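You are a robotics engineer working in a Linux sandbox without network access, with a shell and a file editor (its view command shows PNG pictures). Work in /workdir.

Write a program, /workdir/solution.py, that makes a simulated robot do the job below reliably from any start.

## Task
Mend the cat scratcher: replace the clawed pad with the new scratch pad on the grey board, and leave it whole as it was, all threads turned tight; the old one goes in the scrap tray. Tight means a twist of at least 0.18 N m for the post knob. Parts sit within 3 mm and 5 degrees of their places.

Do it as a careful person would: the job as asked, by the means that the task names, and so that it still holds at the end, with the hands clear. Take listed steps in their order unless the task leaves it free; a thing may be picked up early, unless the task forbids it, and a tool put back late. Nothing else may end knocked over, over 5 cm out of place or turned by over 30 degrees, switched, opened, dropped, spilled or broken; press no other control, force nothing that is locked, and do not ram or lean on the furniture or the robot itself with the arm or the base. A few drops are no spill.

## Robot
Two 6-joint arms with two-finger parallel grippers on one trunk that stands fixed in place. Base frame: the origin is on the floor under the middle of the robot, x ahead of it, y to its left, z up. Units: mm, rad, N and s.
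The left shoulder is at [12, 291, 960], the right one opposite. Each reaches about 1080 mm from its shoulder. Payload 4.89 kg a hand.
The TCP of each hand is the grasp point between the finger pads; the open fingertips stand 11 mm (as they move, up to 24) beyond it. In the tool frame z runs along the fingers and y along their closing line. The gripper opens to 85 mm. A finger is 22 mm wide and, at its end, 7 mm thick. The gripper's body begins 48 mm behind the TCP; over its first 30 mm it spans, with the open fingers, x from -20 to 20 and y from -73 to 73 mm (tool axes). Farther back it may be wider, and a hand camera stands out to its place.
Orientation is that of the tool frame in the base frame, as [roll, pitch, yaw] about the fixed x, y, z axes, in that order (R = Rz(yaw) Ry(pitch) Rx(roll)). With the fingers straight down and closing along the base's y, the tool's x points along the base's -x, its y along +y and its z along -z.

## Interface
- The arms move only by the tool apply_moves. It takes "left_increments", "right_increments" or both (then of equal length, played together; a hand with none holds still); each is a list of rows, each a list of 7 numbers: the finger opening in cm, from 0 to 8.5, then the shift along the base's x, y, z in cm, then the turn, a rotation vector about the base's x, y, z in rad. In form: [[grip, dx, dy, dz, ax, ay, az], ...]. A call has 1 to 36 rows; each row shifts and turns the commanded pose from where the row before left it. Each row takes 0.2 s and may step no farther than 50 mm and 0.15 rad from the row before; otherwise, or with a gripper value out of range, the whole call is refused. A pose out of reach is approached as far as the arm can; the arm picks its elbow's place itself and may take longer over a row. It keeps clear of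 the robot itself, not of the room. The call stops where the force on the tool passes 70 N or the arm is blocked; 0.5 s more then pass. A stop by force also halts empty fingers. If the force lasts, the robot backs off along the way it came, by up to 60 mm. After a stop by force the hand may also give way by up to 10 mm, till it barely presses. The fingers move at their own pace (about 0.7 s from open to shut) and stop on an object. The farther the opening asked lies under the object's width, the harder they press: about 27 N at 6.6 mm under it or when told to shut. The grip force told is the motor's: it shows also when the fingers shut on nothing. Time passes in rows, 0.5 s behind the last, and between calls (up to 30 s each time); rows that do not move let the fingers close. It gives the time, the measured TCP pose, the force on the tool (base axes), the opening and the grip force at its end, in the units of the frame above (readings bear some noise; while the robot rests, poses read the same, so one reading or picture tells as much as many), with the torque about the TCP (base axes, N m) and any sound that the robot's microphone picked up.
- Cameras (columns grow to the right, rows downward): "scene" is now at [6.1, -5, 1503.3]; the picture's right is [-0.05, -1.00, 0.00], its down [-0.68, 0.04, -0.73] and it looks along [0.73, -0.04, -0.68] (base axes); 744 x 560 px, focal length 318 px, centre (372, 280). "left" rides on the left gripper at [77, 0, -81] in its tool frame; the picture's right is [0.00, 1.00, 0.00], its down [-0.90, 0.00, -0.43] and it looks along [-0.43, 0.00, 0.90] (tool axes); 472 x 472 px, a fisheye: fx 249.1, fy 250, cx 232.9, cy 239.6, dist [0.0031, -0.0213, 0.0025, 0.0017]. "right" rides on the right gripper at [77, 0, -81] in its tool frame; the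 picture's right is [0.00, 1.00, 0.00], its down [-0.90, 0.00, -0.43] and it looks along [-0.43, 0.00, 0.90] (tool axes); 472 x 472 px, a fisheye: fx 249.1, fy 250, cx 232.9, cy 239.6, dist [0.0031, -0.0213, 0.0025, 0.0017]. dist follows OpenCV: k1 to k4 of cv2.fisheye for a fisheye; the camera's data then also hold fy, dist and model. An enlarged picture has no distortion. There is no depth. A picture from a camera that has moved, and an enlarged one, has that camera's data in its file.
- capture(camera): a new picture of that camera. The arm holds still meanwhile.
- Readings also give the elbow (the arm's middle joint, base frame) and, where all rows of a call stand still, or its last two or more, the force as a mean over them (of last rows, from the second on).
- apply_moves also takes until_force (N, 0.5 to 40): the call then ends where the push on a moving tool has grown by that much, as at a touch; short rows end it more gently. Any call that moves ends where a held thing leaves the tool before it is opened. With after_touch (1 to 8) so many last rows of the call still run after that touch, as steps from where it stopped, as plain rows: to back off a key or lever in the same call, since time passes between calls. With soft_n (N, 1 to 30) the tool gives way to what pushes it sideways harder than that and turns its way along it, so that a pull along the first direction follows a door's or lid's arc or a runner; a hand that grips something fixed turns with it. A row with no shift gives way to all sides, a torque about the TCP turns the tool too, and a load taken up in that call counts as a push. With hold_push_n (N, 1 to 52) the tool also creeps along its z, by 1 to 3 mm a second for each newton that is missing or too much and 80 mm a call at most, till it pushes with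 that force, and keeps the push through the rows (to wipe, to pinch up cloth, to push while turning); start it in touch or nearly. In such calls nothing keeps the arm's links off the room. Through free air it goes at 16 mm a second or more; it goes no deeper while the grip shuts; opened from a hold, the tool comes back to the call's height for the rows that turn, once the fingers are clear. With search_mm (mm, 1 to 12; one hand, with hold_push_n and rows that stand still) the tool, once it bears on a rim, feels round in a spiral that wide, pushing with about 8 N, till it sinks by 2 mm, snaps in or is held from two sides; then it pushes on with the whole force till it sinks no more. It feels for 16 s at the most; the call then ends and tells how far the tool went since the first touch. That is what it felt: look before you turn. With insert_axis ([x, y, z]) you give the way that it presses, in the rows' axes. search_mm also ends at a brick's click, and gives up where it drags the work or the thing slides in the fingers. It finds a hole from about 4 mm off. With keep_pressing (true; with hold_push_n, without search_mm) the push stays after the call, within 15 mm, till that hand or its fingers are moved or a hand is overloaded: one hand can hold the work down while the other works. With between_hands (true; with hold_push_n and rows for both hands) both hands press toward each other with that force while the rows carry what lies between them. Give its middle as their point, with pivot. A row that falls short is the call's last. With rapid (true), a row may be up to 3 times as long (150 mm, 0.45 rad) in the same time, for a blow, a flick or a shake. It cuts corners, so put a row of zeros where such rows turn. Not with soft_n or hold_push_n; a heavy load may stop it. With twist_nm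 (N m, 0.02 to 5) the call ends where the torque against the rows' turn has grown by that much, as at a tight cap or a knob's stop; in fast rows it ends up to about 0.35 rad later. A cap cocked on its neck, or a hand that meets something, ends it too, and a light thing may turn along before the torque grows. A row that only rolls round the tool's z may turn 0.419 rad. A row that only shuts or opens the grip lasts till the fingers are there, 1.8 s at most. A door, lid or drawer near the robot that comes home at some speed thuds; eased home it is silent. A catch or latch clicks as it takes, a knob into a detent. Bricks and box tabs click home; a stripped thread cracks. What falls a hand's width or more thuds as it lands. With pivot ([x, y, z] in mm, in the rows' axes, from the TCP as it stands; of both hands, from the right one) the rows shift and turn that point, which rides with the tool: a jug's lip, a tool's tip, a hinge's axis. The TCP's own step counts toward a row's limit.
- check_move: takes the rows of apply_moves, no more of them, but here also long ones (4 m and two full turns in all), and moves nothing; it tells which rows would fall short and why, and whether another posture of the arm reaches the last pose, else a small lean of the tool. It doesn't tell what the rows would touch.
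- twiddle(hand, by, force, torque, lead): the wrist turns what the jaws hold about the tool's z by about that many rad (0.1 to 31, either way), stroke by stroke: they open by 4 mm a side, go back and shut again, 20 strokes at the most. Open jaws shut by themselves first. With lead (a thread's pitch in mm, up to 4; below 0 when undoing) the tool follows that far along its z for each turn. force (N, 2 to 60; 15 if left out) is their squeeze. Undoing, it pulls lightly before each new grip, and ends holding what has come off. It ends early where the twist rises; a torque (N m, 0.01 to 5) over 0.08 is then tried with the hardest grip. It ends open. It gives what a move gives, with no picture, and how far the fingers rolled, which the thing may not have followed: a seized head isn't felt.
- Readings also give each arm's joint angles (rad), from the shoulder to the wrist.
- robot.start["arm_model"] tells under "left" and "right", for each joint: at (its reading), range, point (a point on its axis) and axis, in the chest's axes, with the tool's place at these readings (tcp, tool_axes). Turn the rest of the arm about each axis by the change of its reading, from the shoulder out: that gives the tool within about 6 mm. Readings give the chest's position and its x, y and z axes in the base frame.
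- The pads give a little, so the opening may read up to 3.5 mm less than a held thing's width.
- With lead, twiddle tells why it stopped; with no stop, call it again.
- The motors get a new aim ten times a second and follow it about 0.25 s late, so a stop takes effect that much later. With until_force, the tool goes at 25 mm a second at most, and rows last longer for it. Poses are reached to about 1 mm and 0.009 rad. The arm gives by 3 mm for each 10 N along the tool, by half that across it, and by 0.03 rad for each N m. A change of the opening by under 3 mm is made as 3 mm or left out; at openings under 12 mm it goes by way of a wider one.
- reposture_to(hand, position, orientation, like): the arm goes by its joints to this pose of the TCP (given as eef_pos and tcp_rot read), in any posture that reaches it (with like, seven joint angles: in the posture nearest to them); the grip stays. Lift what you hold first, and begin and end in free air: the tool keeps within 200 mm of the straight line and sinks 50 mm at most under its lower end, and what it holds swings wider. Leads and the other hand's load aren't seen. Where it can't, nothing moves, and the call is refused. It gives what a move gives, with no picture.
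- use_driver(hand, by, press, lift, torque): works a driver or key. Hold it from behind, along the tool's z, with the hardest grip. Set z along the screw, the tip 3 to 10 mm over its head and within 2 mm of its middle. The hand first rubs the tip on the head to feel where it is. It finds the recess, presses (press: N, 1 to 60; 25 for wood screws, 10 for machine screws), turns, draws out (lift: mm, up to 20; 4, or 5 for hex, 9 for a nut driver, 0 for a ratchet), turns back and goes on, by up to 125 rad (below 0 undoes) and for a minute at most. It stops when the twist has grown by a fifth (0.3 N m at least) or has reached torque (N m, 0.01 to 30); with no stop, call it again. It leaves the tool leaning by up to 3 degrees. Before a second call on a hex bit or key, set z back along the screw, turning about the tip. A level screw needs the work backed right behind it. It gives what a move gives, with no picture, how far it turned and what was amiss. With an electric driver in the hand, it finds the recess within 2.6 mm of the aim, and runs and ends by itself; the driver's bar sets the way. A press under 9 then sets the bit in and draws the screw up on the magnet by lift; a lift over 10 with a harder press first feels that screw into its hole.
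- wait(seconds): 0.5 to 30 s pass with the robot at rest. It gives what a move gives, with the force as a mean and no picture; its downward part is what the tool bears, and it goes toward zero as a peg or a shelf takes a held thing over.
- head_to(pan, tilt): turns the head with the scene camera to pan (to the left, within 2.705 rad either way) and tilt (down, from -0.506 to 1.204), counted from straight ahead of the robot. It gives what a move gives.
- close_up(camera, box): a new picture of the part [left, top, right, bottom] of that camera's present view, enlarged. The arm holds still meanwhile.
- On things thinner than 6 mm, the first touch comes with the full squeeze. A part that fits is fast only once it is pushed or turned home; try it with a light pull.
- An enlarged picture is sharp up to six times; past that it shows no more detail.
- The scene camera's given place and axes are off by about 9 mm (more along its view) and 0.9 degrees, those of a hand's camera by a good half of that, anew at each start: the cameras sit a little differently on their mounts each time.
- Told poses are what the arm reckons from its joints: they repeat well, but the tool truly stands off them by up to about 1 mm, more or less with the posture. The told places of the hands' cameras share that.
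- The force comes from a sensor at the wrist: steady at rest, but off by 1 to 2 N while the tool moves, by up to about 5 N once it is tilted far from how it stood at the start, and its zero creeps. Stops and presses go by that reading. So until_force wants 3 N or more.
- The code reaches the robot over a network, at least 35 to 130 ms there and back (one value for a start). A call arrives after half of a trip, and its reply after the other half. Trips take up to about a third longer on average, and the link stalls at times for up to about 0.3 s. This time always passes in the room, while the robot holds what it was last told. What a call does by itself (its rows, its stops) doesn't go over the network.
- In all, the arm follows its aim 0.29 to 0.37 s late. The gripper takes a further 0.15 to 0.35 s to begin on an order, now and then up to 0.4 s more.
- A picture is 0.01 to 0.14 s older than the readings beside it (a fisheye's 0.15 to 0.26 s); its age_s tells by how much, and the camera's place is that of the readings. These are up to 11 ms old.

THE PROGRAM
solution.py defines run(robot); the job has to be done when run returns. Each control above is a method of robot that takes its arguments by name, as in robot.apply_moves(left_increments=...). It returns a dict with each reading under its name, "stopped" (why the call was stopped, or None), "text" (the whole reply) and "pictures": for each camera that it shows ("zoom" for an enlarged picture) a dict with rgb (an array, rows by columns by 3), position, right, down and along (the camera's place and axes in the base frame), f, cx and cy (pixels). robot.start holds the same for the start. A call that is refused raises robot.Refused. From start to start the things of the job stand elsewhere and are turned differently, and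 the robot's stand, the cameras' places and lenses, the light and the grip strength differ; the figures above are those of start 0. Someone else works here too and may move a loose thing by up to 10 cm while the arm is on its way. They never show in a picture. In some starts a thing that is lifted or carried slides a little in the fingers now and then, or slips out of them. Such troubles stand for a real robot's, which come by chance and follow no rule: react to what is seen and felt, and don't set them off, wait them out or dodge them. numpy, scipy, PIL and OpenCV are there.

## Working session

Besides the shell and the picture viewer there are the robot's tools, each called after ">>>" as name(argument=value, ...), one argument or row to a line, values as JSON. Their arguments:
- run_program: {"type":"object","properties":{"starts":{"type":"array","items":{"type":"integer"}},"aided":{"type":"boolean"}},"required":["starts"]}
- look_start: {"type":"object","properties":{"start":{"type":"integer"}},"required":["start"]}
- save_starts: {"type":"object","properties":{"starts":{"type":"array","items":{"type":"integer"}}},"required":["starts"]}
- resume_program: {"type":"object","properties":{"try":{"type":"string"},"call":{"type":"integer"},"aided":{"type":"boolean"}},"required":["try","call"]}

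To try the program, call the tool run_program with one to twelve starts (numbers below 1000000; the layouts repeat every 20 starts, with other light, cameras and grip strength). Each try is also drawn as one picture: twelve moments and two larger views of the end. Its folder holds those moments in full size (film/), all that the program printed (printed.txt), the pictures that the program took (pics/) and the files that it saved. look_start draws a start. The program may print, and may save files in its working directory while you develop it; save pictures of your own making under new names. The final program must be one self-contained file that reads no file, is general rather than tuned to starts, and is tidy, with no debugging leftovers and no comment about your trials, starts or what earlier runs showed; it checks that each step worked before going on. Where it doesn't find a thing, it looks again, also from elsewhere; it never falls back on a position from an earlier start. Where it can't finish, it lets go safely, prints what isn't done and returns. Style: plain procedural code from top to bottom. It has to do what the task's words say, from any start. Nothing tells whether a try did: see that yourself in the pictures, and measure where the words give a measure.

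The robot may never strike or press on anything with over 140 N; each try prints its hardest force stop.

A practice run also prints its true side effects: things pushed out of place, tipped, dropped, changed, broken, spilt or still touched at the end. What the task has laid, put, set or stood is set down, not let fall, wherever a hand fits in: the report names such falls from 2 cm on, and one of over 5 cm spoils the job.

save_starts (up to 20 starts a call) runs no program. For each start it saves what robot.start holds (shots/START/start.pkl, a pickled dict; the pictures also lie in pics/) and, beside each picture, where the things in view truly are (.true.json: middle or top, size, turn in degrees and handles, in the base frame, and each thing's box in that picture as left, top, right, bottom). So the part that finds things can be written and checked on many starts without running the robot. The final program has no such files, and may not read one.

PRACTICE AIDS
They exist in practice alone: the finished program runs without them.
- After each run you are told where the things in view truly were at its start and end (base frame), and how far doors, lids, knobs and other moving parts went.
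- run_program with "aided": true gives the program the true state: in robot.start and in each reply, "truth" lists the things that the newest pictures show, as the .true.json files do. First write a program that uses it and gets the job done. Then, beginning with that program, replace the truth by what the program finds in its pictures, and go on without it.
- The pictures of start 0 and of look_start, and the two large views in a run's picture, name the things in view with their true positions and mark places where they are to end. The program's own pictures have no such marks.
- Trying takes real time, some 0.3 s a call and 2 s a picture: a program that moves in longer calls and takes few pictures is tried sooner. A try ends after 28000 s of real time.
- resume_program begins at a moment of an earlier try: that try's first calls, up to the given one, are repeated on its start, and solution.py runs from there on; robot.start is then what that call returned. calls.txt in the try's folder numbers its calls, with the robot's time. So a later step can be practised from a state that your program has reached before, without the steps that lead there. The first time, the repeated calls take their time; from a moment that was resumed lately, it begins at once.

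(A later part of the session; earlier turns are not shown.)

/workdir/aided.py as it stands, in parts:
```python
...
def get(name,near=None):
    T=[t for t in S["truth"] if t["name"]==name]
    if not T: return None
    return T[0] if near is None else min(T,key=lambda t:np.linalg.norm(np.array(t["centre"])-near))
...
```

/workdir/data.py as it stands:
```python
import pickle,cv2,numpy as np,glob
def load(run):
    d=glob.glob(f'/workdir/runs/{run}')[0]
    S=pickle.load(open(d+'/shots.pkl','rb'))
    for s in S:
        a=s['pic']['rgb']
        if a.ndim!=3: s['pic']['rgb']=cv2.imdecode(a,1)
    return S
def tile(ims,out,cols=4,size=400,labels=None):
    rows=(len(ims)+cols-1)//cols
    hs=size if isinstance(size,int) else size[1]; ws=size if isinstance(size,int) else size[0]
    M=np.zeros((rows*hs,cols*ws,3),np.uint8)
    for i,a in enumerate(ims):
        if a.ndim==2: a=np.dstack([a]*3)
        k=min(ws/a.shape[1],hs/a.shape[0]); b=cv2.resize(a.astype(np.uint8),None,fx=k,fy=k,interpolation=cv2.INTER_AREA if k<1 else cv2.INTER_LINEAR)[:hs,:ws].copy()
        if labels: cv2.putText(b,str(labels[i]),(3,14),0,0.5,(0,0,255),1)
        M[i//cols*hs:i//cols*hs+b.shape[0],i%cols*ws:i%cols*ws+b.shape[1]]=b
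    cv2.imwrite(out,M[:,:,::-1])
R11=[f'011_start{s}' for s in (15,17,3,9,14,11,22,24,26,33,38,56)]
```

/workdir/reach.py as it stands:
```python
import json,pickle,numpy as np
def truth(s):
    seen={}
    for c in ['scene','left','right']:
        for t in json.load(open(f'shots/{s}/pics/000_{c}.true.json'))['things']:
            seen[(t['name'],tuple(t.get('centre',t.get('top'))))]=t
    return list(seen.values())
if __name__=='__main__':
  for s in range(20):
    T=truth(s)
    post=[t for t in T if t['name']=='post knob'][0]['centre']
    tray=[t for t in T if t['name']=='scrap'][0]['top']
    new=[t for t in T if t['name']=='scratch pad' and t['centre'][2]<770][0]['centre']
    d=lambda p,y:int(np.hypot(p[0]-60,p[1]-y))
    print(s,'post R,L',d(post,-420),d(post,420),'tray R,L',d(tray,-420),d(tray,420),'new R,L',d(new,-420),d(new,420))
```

View /workdir/v/a.png

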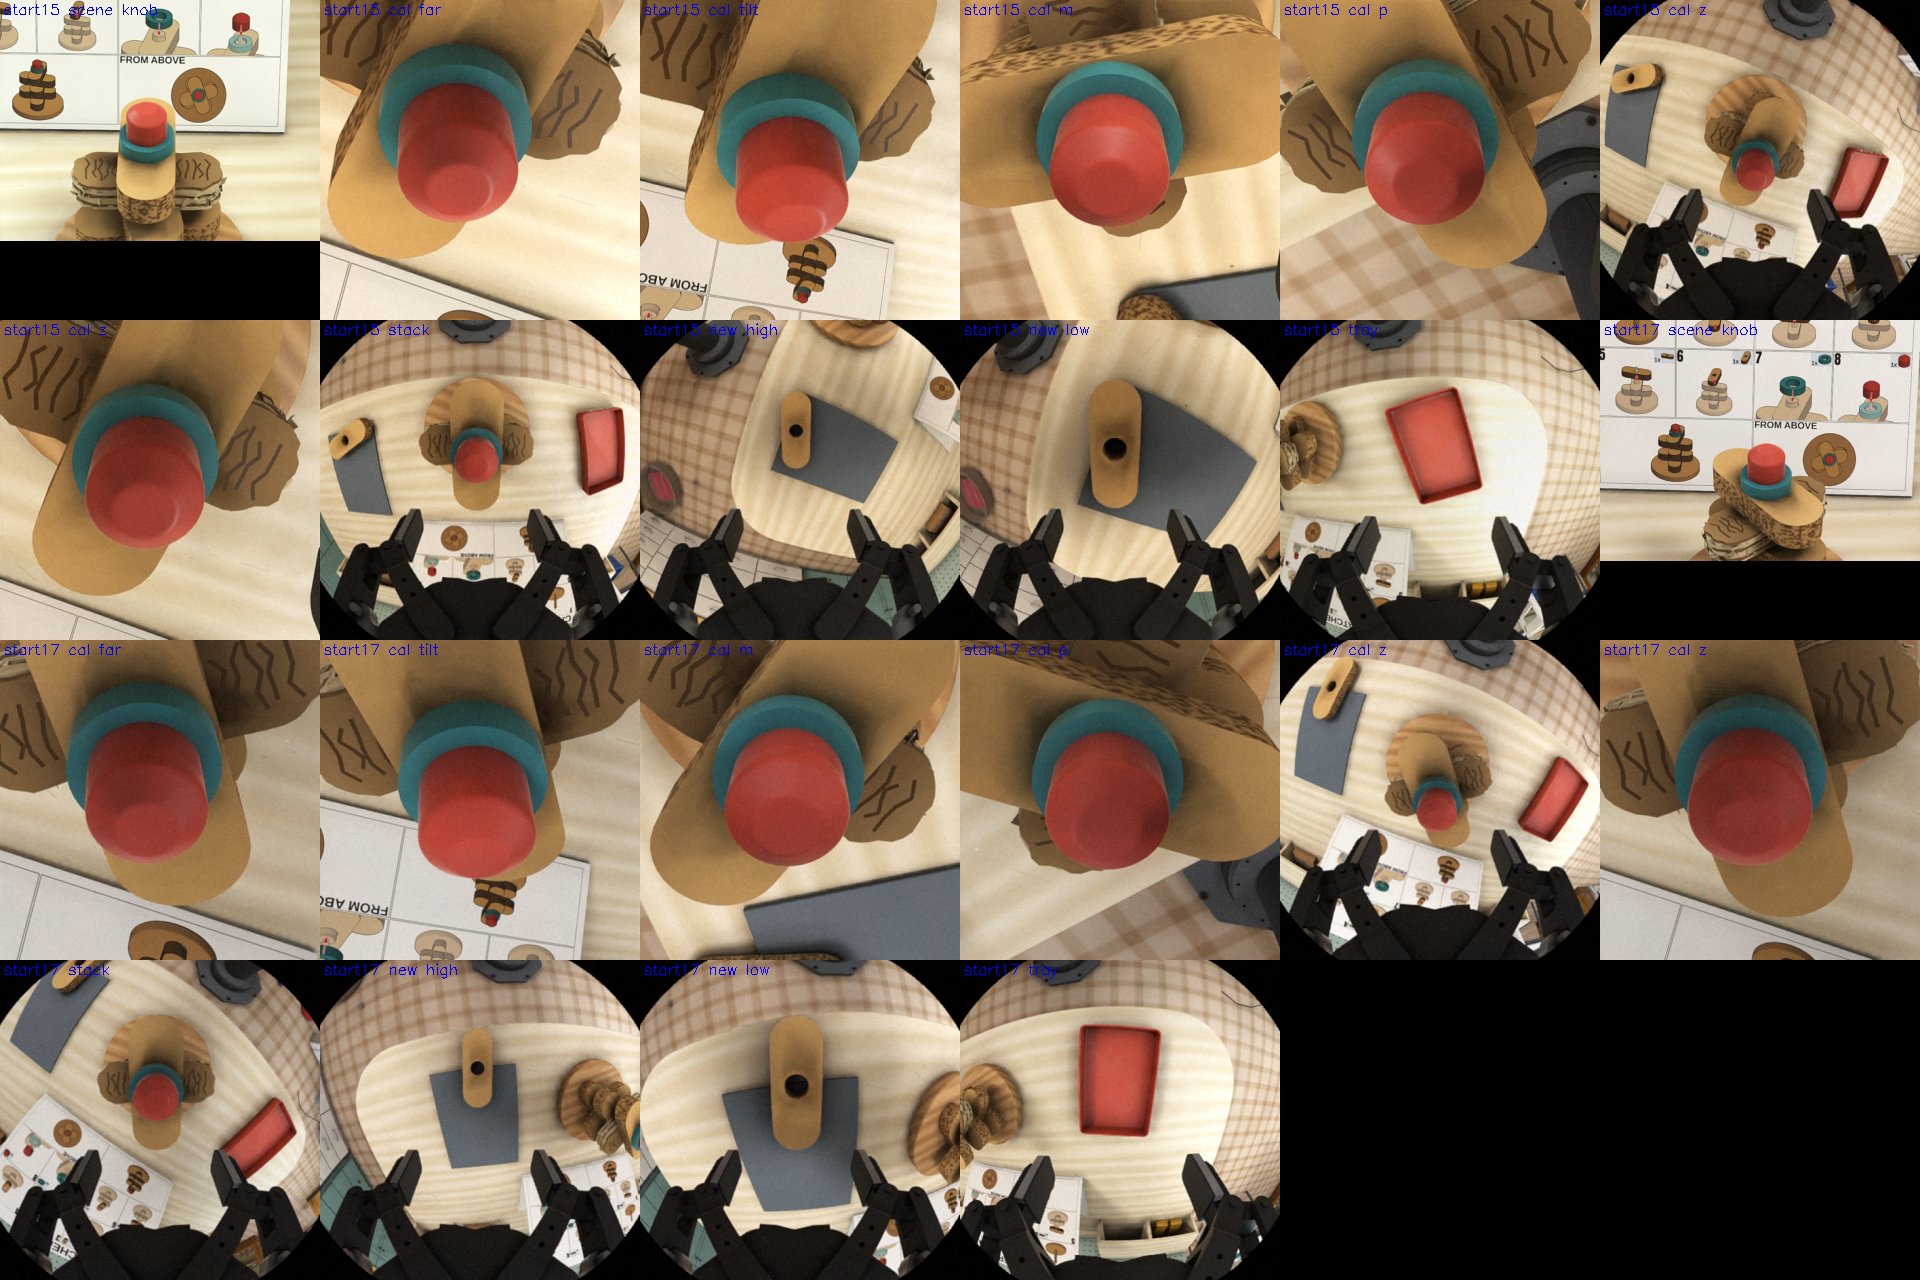

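```bash
cd /workdir; python3 -c "
from data import *
S=load('009_start5')
S=[s for s in S if not s['tag'].startswith(('cal','scene'))]
print(len(S))
ims=[s['pic']['rgb'] for s in S];L=[s['tag'] for s in S]
tile(ims[:36],'v/a.png',6,320,L[:36]);tile(ims[36:],'v/b.png',6,320,L[36:])
"
```

```text
66
```

View /workdir/v/a.png

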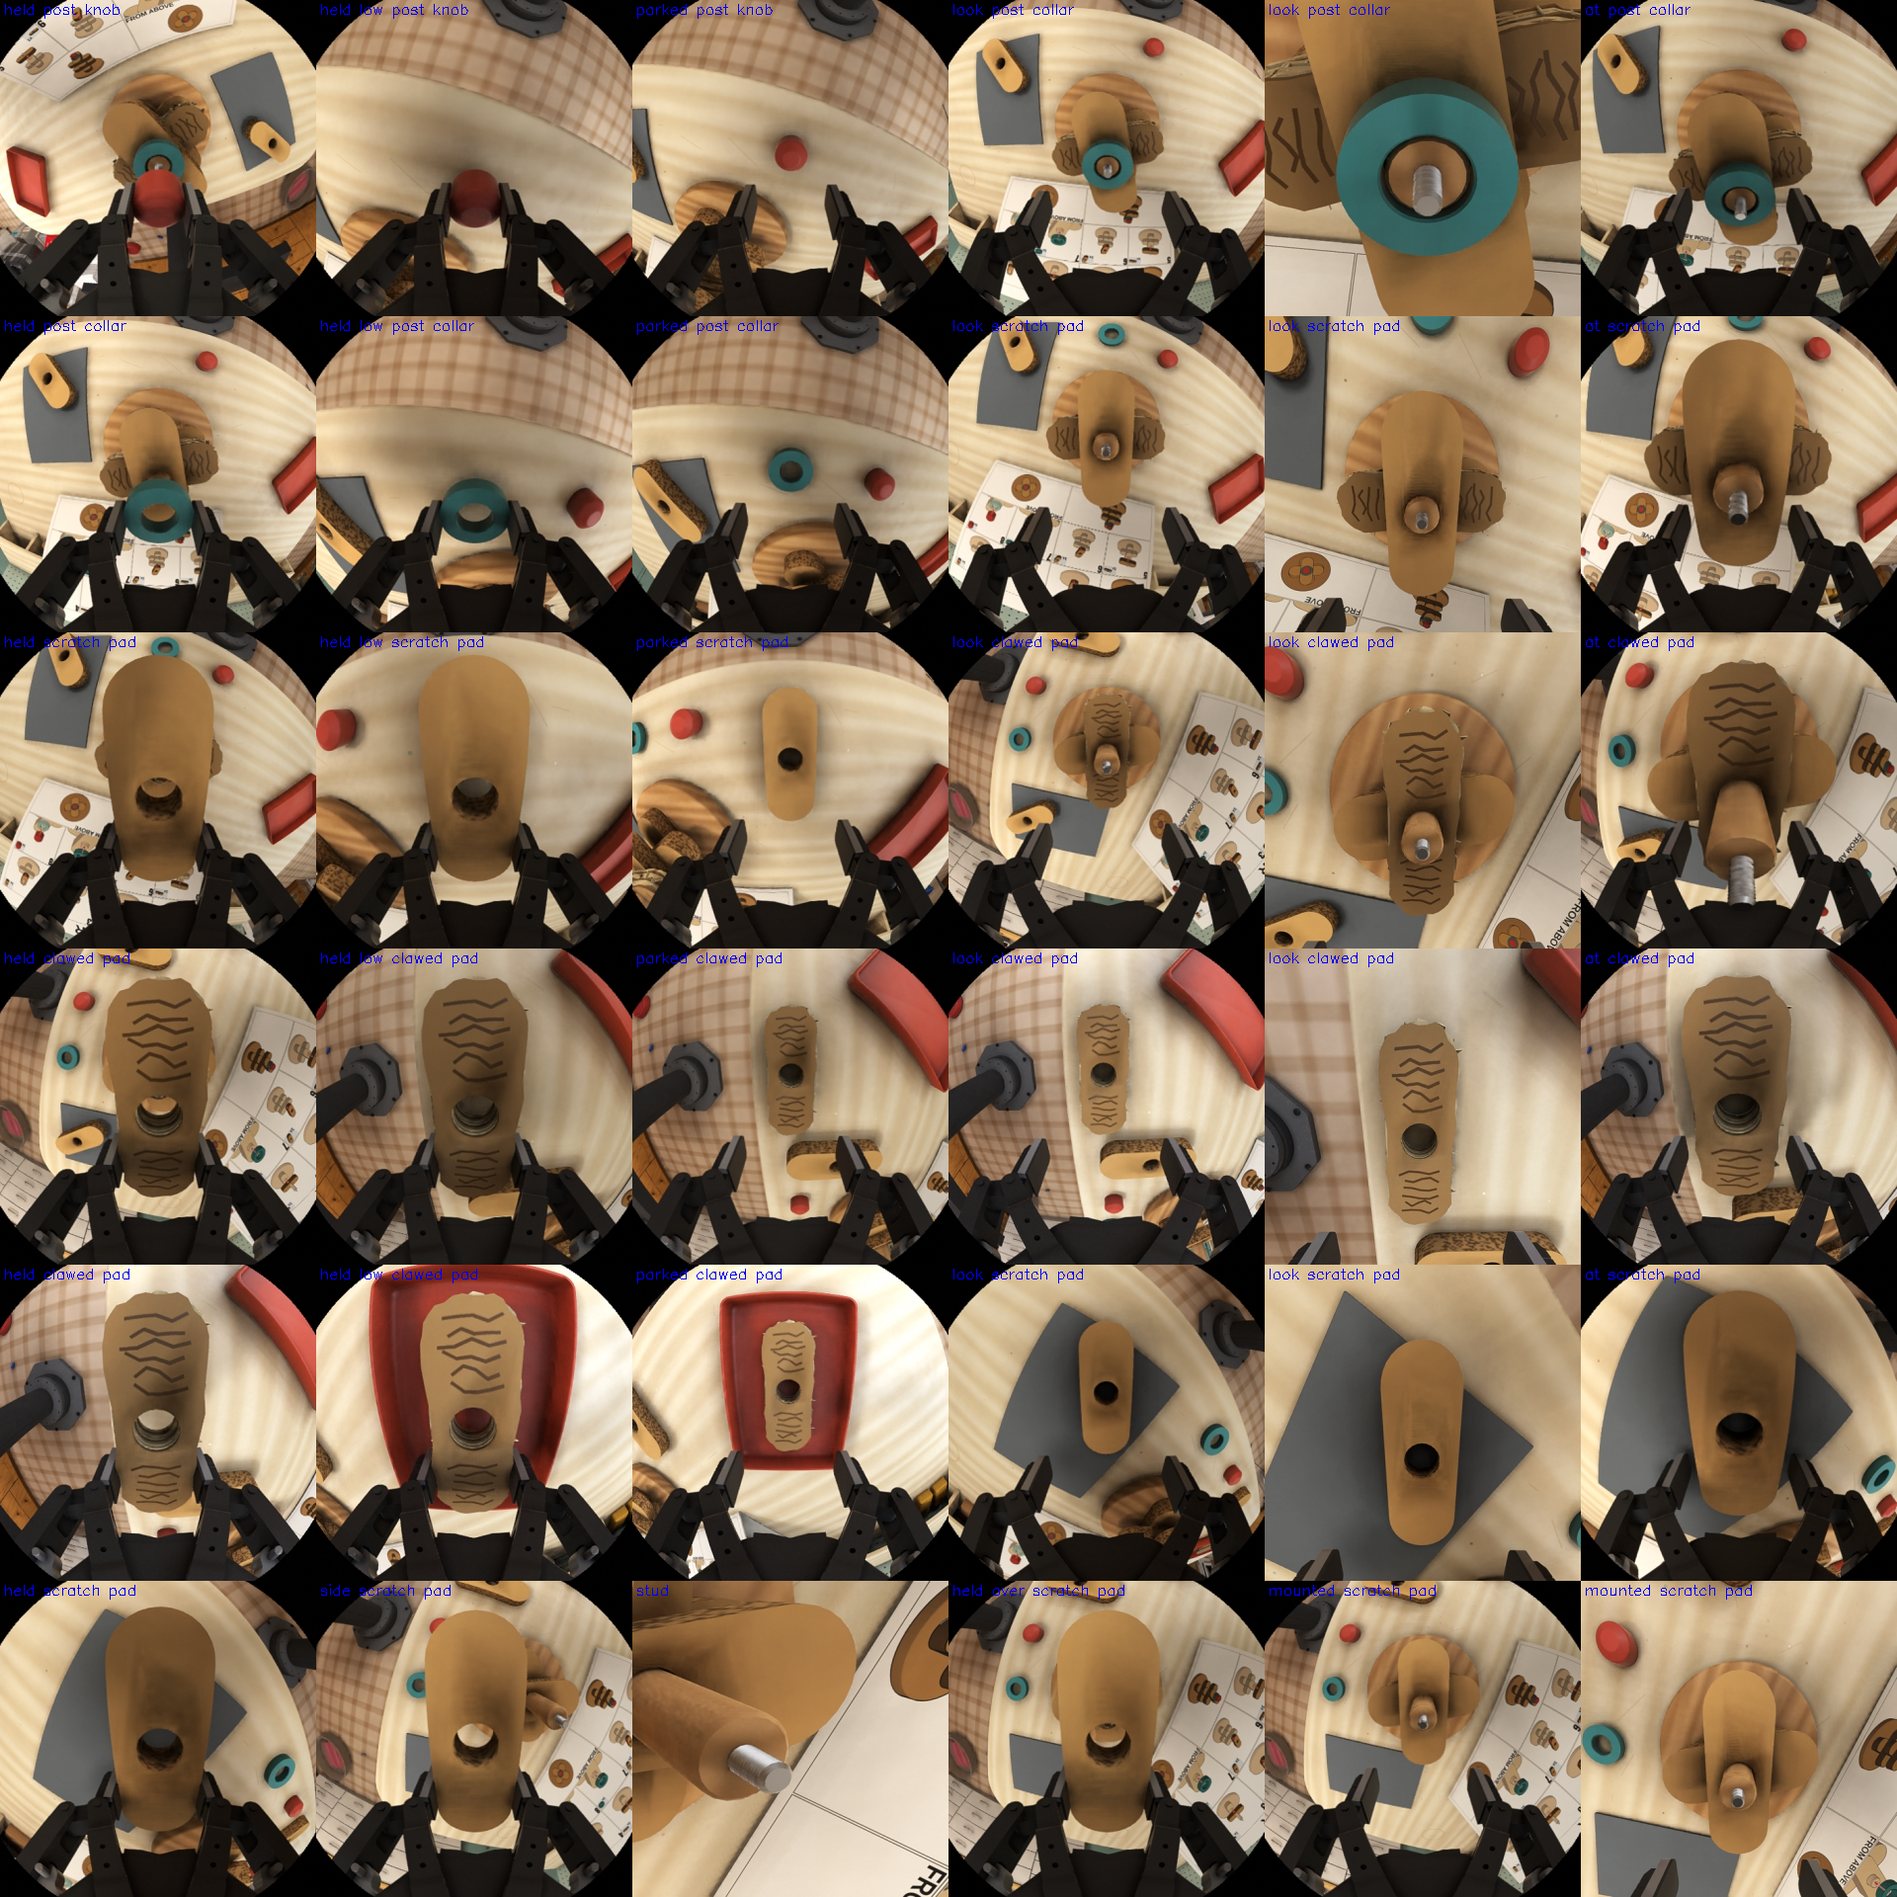

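View /workdir/v/b.png

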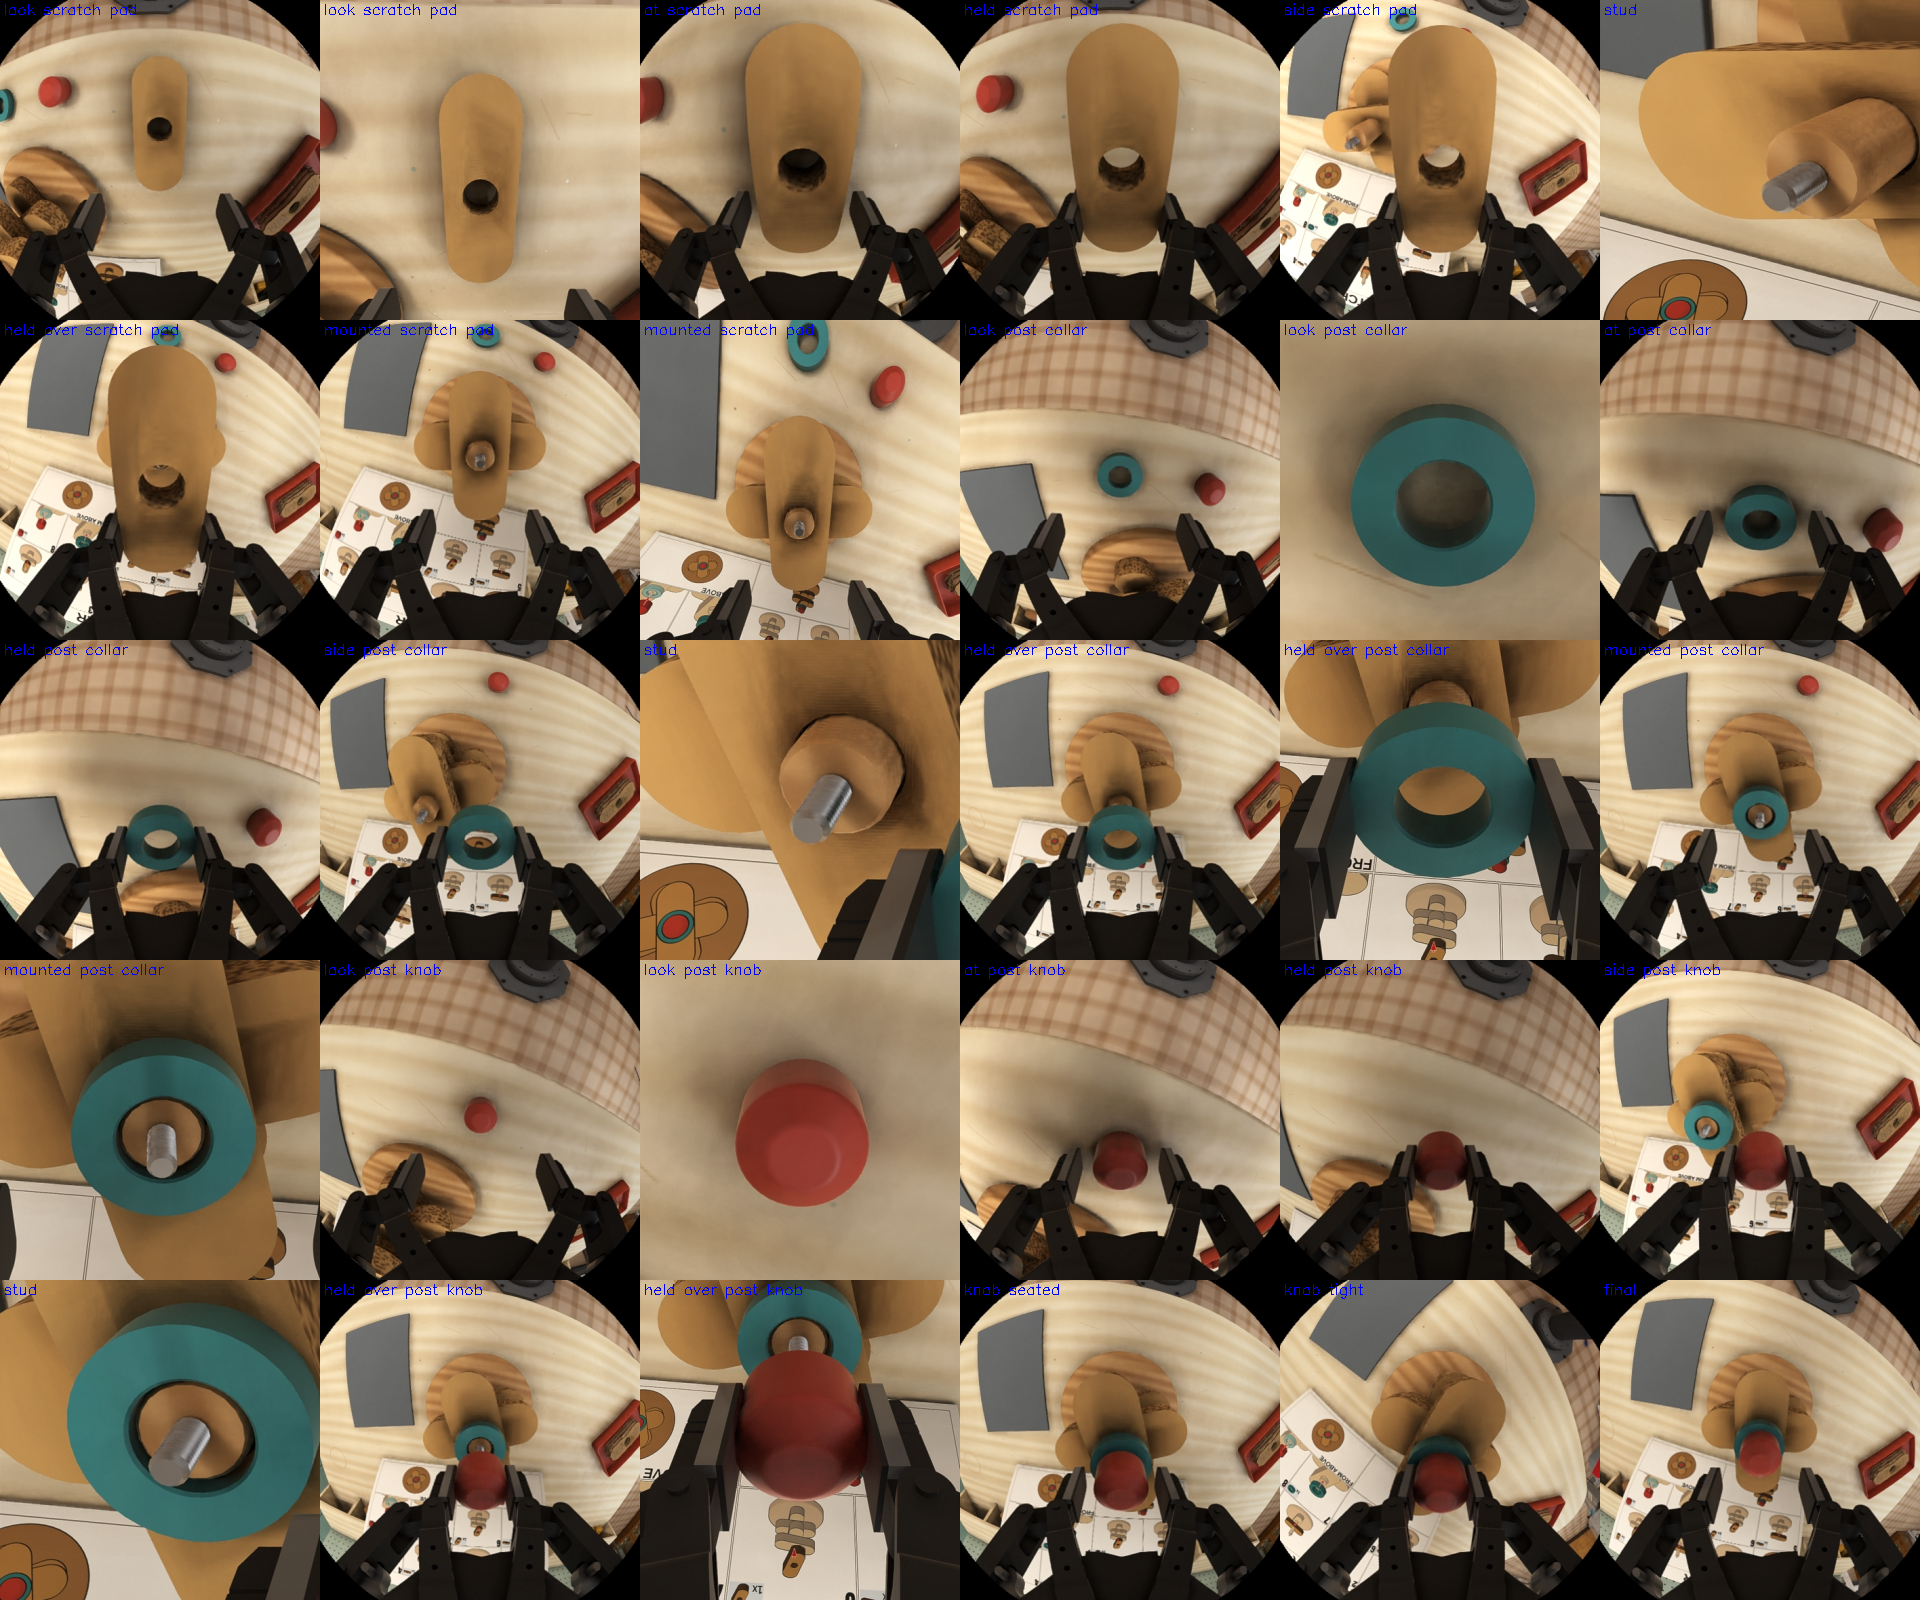

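```bash
cd /workdir; python3 -c "
from data import *
from reach import truth
import numpy as np
for r in R11:
    S=load(r); n=int(r.split('start')[1]); T0=truth(n%20)
    out=set()
    for s in S:
        for t in s['truth'] or []:
            c=np.array(t.get('centre',t.get('top')))
            d=min([np.linalg.norm(c-np.array(q.get('centre',q.get('top')))) for q in T0 if q['name']==t['name']] or [-1])
            if d>2: out.add((t['name'],tuple(c),round(d)))
    print(r,out)
"; ls runs/011_start15; head -30 runs/009_start5/calls.txt | cut -c1-200; python3 -c "
from data import *
S=load('009_start5'); print(S[20]['read'])"
```

```text
011_start15 set()
011_start17 set()
011_start3 set()
011_start9 set()
011_start14 set()
011_start11 set()
011_start22 set()
011_start24 set()
011_start26 set()
011_start33 set()
011_start38 set()
011_start56 set()
calls.txt
film
film.png
pics
printed.txt
shots.pkl
solution.py
1 3.1 s apply_moves
2 5.9 s apply_moves
3 7.0 s head_to
4 7.1 s capture
5 7.2 s close_up
6 12.0 s apply_moves
7 12.1 s capture
8 12.2 s close_up
9 14.1 s apply_moves
10 14.2 s close_up
11 19.4 s apply_moves
12 19.4 s close_up
13 27.0 s apply_moves
14 27.1 s close_up
15 31.4 s apply_moves
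16 31.5 s capture
17 31.6 s close_up
18 36.4 s apply_moves
19 40.6 s apply_moves
20 40.7 s capture
21 40.8 s close_up
22 42.8 s apply_moves
23 42.9 s close_up
24 48.0 s apply_moves
25 48.1 s close_up
26 55.6 s apply_moves
27 55.7 s close_up
28 60.0 s apply_moves
29 60.1 s capture
30 60.2 s close_up
{'stopped': None, 'time': 280.5, 'left_eef_pos': [399.9, 599.1, 1059.1], 'left_tcp_rot': [3.14, -0.004, -2.639], 'left_ft_force': [-0.1, 0.3, -0.3], 'left_mean force': [-0.11, 0.13, -0.16], 'left_moment': [-0.05, 0.0, 0.0], 'left_grip_width': 85.3, 'left_gripper_force': 0.0, 'left_joint angles': [-0.84, -0.3, 0.0, 2.035, 1.733, 1.574, -0.335], 'left_elbow': [-19.1, 321.9, 1366.0], 'right_eef_pos': [839.0, -136.7, 999.6], 'right_tcp_rot': [-3.136, -0.007, -2.951], 'right_ft_force': [0.4, 1.0, 0.0], 'right_mean force': [0.47, 0.65, 0.14], 'right_moment': [-0.15, 0.07, -0.01], 'right_grip_width': 85.3, 'right_gripper_force': 0.1, 'right_joint angles': [0.188, 0.881, 0.0, 0.658, 1.532, 1.576, -0.002], 'right_elbow': [380.9, -351.9, 1229.9], "right joints allow a turn about the tool's z of": [2.967, -2.967], 'chest position': [-0.0, 0.0, 959.9], 'chest axes': [[1.0, 0.0, 0.0], [0.0, 1.0, 0.0], [0.0, 0.0, 1.0]], 'head pan, tilt': [0.002, 0.752]}
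```

```bash
cd /workdir; cat > vis.py <<'E'
import cv2
import numpy as np
from scipy.ndimage import gaussian_filter1d
from scipy.optimize import least_squares
from scipy.spatial.transform import Rotation as Rot

def lathe(profile, half_length=0.0, half_width=0.0):
    a = (np.arange(72) + 0.5) * np.pi / 36
    c, s = np.cos(a), np.sin(a)
    return np.vstack([np.c_[r * c + half_length * np.sign(c), r * s + half_width * np.sign(s), np.full(72, z)] for r, z in profile])

def prepare(pic, fix=np.zeros(6)):
    axes = np.array([pic["right"], pic["down"], pic["along"]], float)
    return dict(rgb=np.asarray(pic["rgb"], np.float32), eye=np.array(pic["position"]) + fix[:3] @ axes,
                axes=Rot.from_rotvec(fix[3:]).as_matrix() @ axes, dist=pic.get("dist") if pic.get("model") == "fisheye" else None,
                f=np.array([pic["f"], pic.get("fy", pic["f"])]), mid=np.array([pic["cx"], pic["cy"]]))

def project(view, points):
    c = (np.asarray(points, float) - view["eye"]) @ view["axes"].T
    r = np.hypot(c[..., 0], c[..., 1]) + 1e-9
    t = np.arctan2(r, c[..., 2])
    if view["dist"] is None:
        t = np.tan(np.minimum(t, 1.5))
    else:
        t = t * (1 + sum(k * t ** (2 * i + 2) for i, k in enumerate(view["dist"])))
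    return view["mid"] + view["f"] * c[..., :2] * (t / r)[..., None]

def sample(view, pixels):
    p = pixels.astype(np.float32)
    return cv2.remap(view["rgb"], p[..., 0], p[..., 1], cv2.INTER_LINEAR)

def tint(rgb, name):
    r, g, b = np.moveaxis(np.log(rgb + 12), -1, 0)
    return {"red": r - g, "teal": g - r, "tan": r - b, "steel": -np.hypot(r - g, g - b)}[name]

def turned(pose):
    return Rot.from_rotvec([pose[4], pose[5], 0]) * Rot.from_rotvec([0, 0, pose[3]])

def placed(points, pose):
    return turned(pose).apply(points) + pose[:3]

def outline(view, cloud, pose, count=120):
    world = placed(cloud, pose)
    rays = world - view["eye"]
    ahead = rays.mean(0) / np.linalg.norm(rays.mean(0))
    across = np.linalg.svd(ahead[None])[2][1:]
    hull = cv2.convexHull((rays @ across.T / (rays @ ahead)[:, None] * 1000).astype(np.float32), returnPoints=False)[:, 0]
    hull = np.append(hull, hull[0])
    run = np.r_[0, np.cumsum(np.linalg.norm(np.diff(project(view, world[hull]), axis=0), axis=1) + 1e-6)]
    at = np.linspace(0, run[-1], count, endpoint=False)
    points = np.stack([np.interp(at, run, cloud[hull, k]) for k in range(3)], 1)
    pixels = project(view, placed(points, pose))
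    along = np.roll(pixels, -1, 0) - np.roll(pixels, 1, 0)
    normal = along[:, ::-1] * [1, -1] / (np.linalg.norm(along, axis=1)[:, None] + 1e-9)
    return points, pixels, normal * np.sign(np.sum(normal * (pixels - pixels.mean(0))))

def edges(view, cloud, colour, pose, reach, scale):
    points, pixels, normal = outline(view, cloud, pose)
    n = int(2 * reach * scale) + 3
    steps = np.arange(-n - 8, n + 9) / 2
    strip = sample(view, pixels[:, None] + steps[:, None] * normal[:, None])
    strip = gaussian_filter1d(strip, 0.7, axis=0, mode="wrap") if reach > 2 else strip
    soft = gaussian_filter1d(strip, 2, axis=1)
    slope = np.linalg.norm(gaussian_filter1d(strip, 2, axis=1, order=1), axis=2)[:, 8:-8]
    inner, outer = soft[:, 2:-14], soft[:, 14:-2]
    slope = slope / (soft.mean((1, 2))[:, None] + 20)
    if colour in ("red", "teal", "steel"):
        slope = slope * np.clip((tint(inner, colour) - tint(outer, colour)) / 0.25, 0, 1)
    elif colour == "tan":
        slope = slope * np.clip((tint(inner, "tan") - 0.25) / 0.2, 0, 1)
    best = np.clip(np.argmax(slope * np.exp(-0.5 * (steps[8:-8] / (0.5 * n)) ** 2), axis=1), 1, 2 * n - 1)
    rows = np.arange(len(best))
    a, b, c = (slope[rows, best + k] for k in (-1, 0, 1))
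    shift = steps[8 + best] + 0.25 * np.clip((c - a) / np.maximum(2 * b - a - c, 1e-9), -2, 2)
    seen = (strip.max(2).min(1) > 0) & np.all((pixels > 4) & (pixels < np.array(view["rgb"].shape[1::-1]) - 5), axis=1)
    weight = np.clip(b / 0.03 - 0.15, 0, 1) * seen
    return points, pixels + shift[:, None] * normal, normal, weight, seen

def fit(view, shape, pose, loose, reach=6.0, draw=None):
    start, loose = np.array(pose, float), np.array(loose, float)
    free = loose > 0
    pose = start.copy()
    scale = view["f"][0] / np.linalg.norm(start[:3] + shape[0][0].mean(0) - view["eye"])
    for span in (reach, reach, reach / 2, reach / 4, 1.0):
        found = [edges(view, cloud, colour, pose, span, scale) for cloud, colour in shape]
        points, pixels, normal, weight, seen = (np.concatenate(x) for x in zip(*found))
        tolerance = max(span * scale / 5, 0.5)
        def gaps(x):
            pose[free] = start[free] + x * loose[free]
            return np.sum((project(view, placed(points, pose)) - pixels) * normal, 1) / tolerance
        def cost(x):
            g = gaps(x)
            return np.r_[np.sqrt(weight * np.log1p(g * g)) * np.sign(g), x]
        g = gaps(least_squares(cost, (pose - start)[free] / loose[free], max_nfev=12).x)
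    good = weight * (np.abs(g) * tolerance < max(0.5 * scale, 1.0))
    if draw is not None: draw.append((pixels,good,project(view,placed(points,pose))))
    return pose, good.sum() / len(good)
E
cat > tv.py <<'E'
from vis import *
from data import *
def show(view,d,k=2):
    im=cv2.resize(np.clip(view['rgb'],0,255).astype(np.uint8),None,fx=k,fy=k,interpolation=cv2.INTER_CUBIC)
    for pix,good,mod in d:
        for p,g,m in zip(pix,good,mod):
            cv2.circle(im,tuple(int(round(v)) for v in ((m+.5)*k-.5)*16),16,(0,255,0) if g>.5 else (255,0,255),-1,cv2.LINE_AA,4)
    return im
def tr(s,name,near=None):
    T=[t for t in s['truth'] or [] if t['name']==name]
    if not T: return None
    return T[0] if near is None else min(T,key=lambda t:np.linalg.norm(np.array(t['centre'])-near))
E
cat > t1.py <<'E'
from tv import *
import time
KN=lathe([(19,0),(19,25),(13,31)]);CO=lathe([(26,-14),(26,0)])
ims=[];L=[]
for r in R11[:2]:
  for s in load(r):
    if s['tag'].startswith('cal') and s['pic']['f']>300 and s['hand']=='right':
        v=prepare(s['pic']);c=np.array(tr(s,'post knob')['centre'])-[0,0,15];d=[]
        t=time.time()
        p,q=fit(v,[(KN,'red'),(CO,'teal')],[*c,0,0,0],[10,10,10,0,0,0],10,d)
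        print(r,s['tag'],(p[:3]-c).round(2),round(q,2),round(time.time()-t,2))
        ims.append(show(v,d));L.append(s['tag'])
tile(ims[:6],'v/a.png',3,640,L)
E
python3 t1.py
```

```text
011_start15 cal far [  7.53  -1.17 -15.  ] 0.79 0.06
011_start15 cal tilt [10.31  1.86 -8.11] 0.7 0.06
011_start15 cal m [ -2.44  -4.65 -13.92] 0.81 0.06
011_start15 cal p [ -1.97   4.02 -14.21] 0.82 0.05
011_start15 cal z [  6.31  -0.77 -14.17] 0.81 0.05
011_start17 cal far [ 0.75  0.41 -9.47] 0.83 0.06
011_start17 cal tilt [ 3.59  1.03 -7.  ] 0.75 0.06
011_start17 cal m [-3.17 -0.05 -8.21] 0.8 0.06
011_start17 cal p [-1.57  2.81 -8.  ] 0.8 0.06
011_start17 cal z [ 0.17 -0.18 -7.78] 0.82 0.05
```

View /workdir/v/a.png

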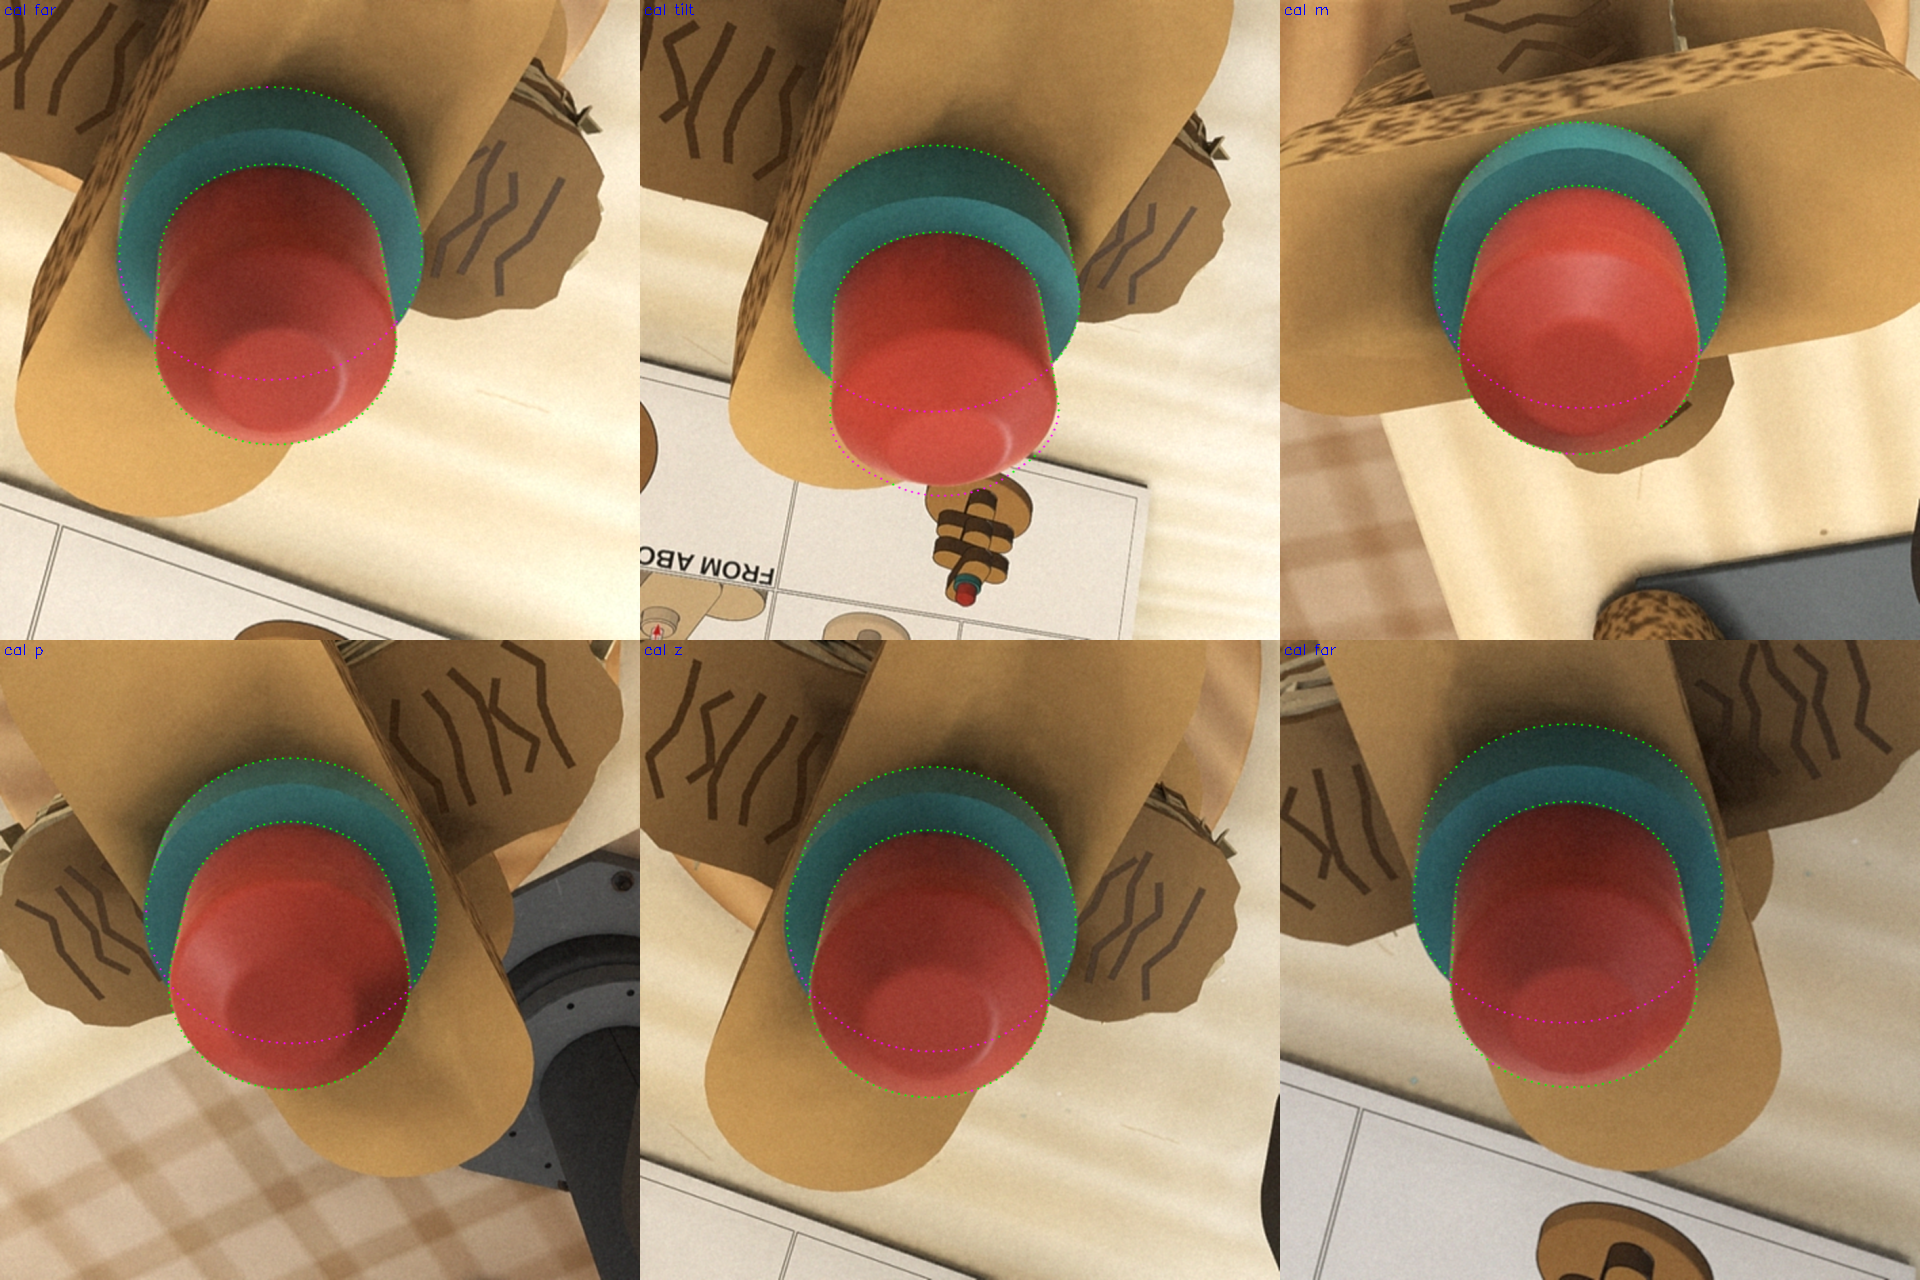

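```bash
cd /workdir; cat > t2.py <<'E'
from tv import *
from scipy.optimize import minimize
import pickle
D=[]
for r in R11:
  S=load(r)
  for h in ('left','right'):
    D.append((r,h,[s for s in S if s['tag'].startswith('cal') and s['pic']['f']>300 and s['hand']==h]))
def shp(a): return [(lathe([(a[0],0),(a[0],a[1]),(a[2],a[3])]),'red'),(lathe([(a[4],-a[5]),(a[4],0)]),'teal')]
a=np.array([19,21,9,31,26,14.])
for it in range(3):
  E=[]
  for r,h,ss in D[::2]+D[1::4]:
    for s in ss:
        v=prepare(s['pic']);c=np.array(tr(s,'post knob')['centre'])-[0,0,15]
        p,q=fit(v,shp(a),[*c,0,0,0],[10,10,10,0,0,0],10)
        sc=v['f'][0]/np.linalg.norm(p[:3]-v['eye'])
        ed=[edges(v,cl,co,p,1.0,sc) for cl,co in shp(a)]
        v.pop('rgb');E.append((v,p,ed,sc,c))
  def res(a,ret=False):
    out=[];dz=[]
    for v,p,ed,sc,c in E:
        def g(x):
            o=[]
            for (cl,co),e in zip(shp(a),ed):
                w=project(v,placed(cl,np.r_[x,0,0,0]))
                o.append((((w@e[2].T).max(0))-np.sum(e[1]*e[2],1))/sc*(e[3]>.7))
            return np.concatenate(o)
        x=p[:3].copy();g0=g(x);J=np.stack([(g(x+d*.05)-g0)/.05 for d in np.eye(3)],1)
        W=(np.abs(g0)<.8);dx=-np.linalg.lstsq(J*W[:,None],g0*W,rcond=None)[0]
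        out.append((g0+J@dx)*W);dz.append((x+dx-c)[2])
    if ret: return np.concatenate(out),np.array(dz)
    return np.r_[np.concatenate(out),np.mean(dz)*1.0]
  a=least_squares(res,a,loss='soft_l1',f_scale=.15,diff_step=1e-3,max_nfev=6).x
  o,dz=res(a,True);print(a.round(2),o.std(),dz.mean(),dz.std())
E
time python3 t2.py
```

```text
[18.91 21.14  9.   31.02 25.62 14.4 ] 0.15822468304979104 2.9072703511062588 6.204864936438315
[18.73 21.37  8.97 30.73 25.41 14.19] 0.14839072223696942 4.184905238212409 6.173562993895422
[18.5  21.65 10.18 29.41 25.18 13.88] 0.1322336967283349 5.495741688666865 6.149098780771951
real	0m26.997s
user	0m28.269s
sys	0m0.126s
```

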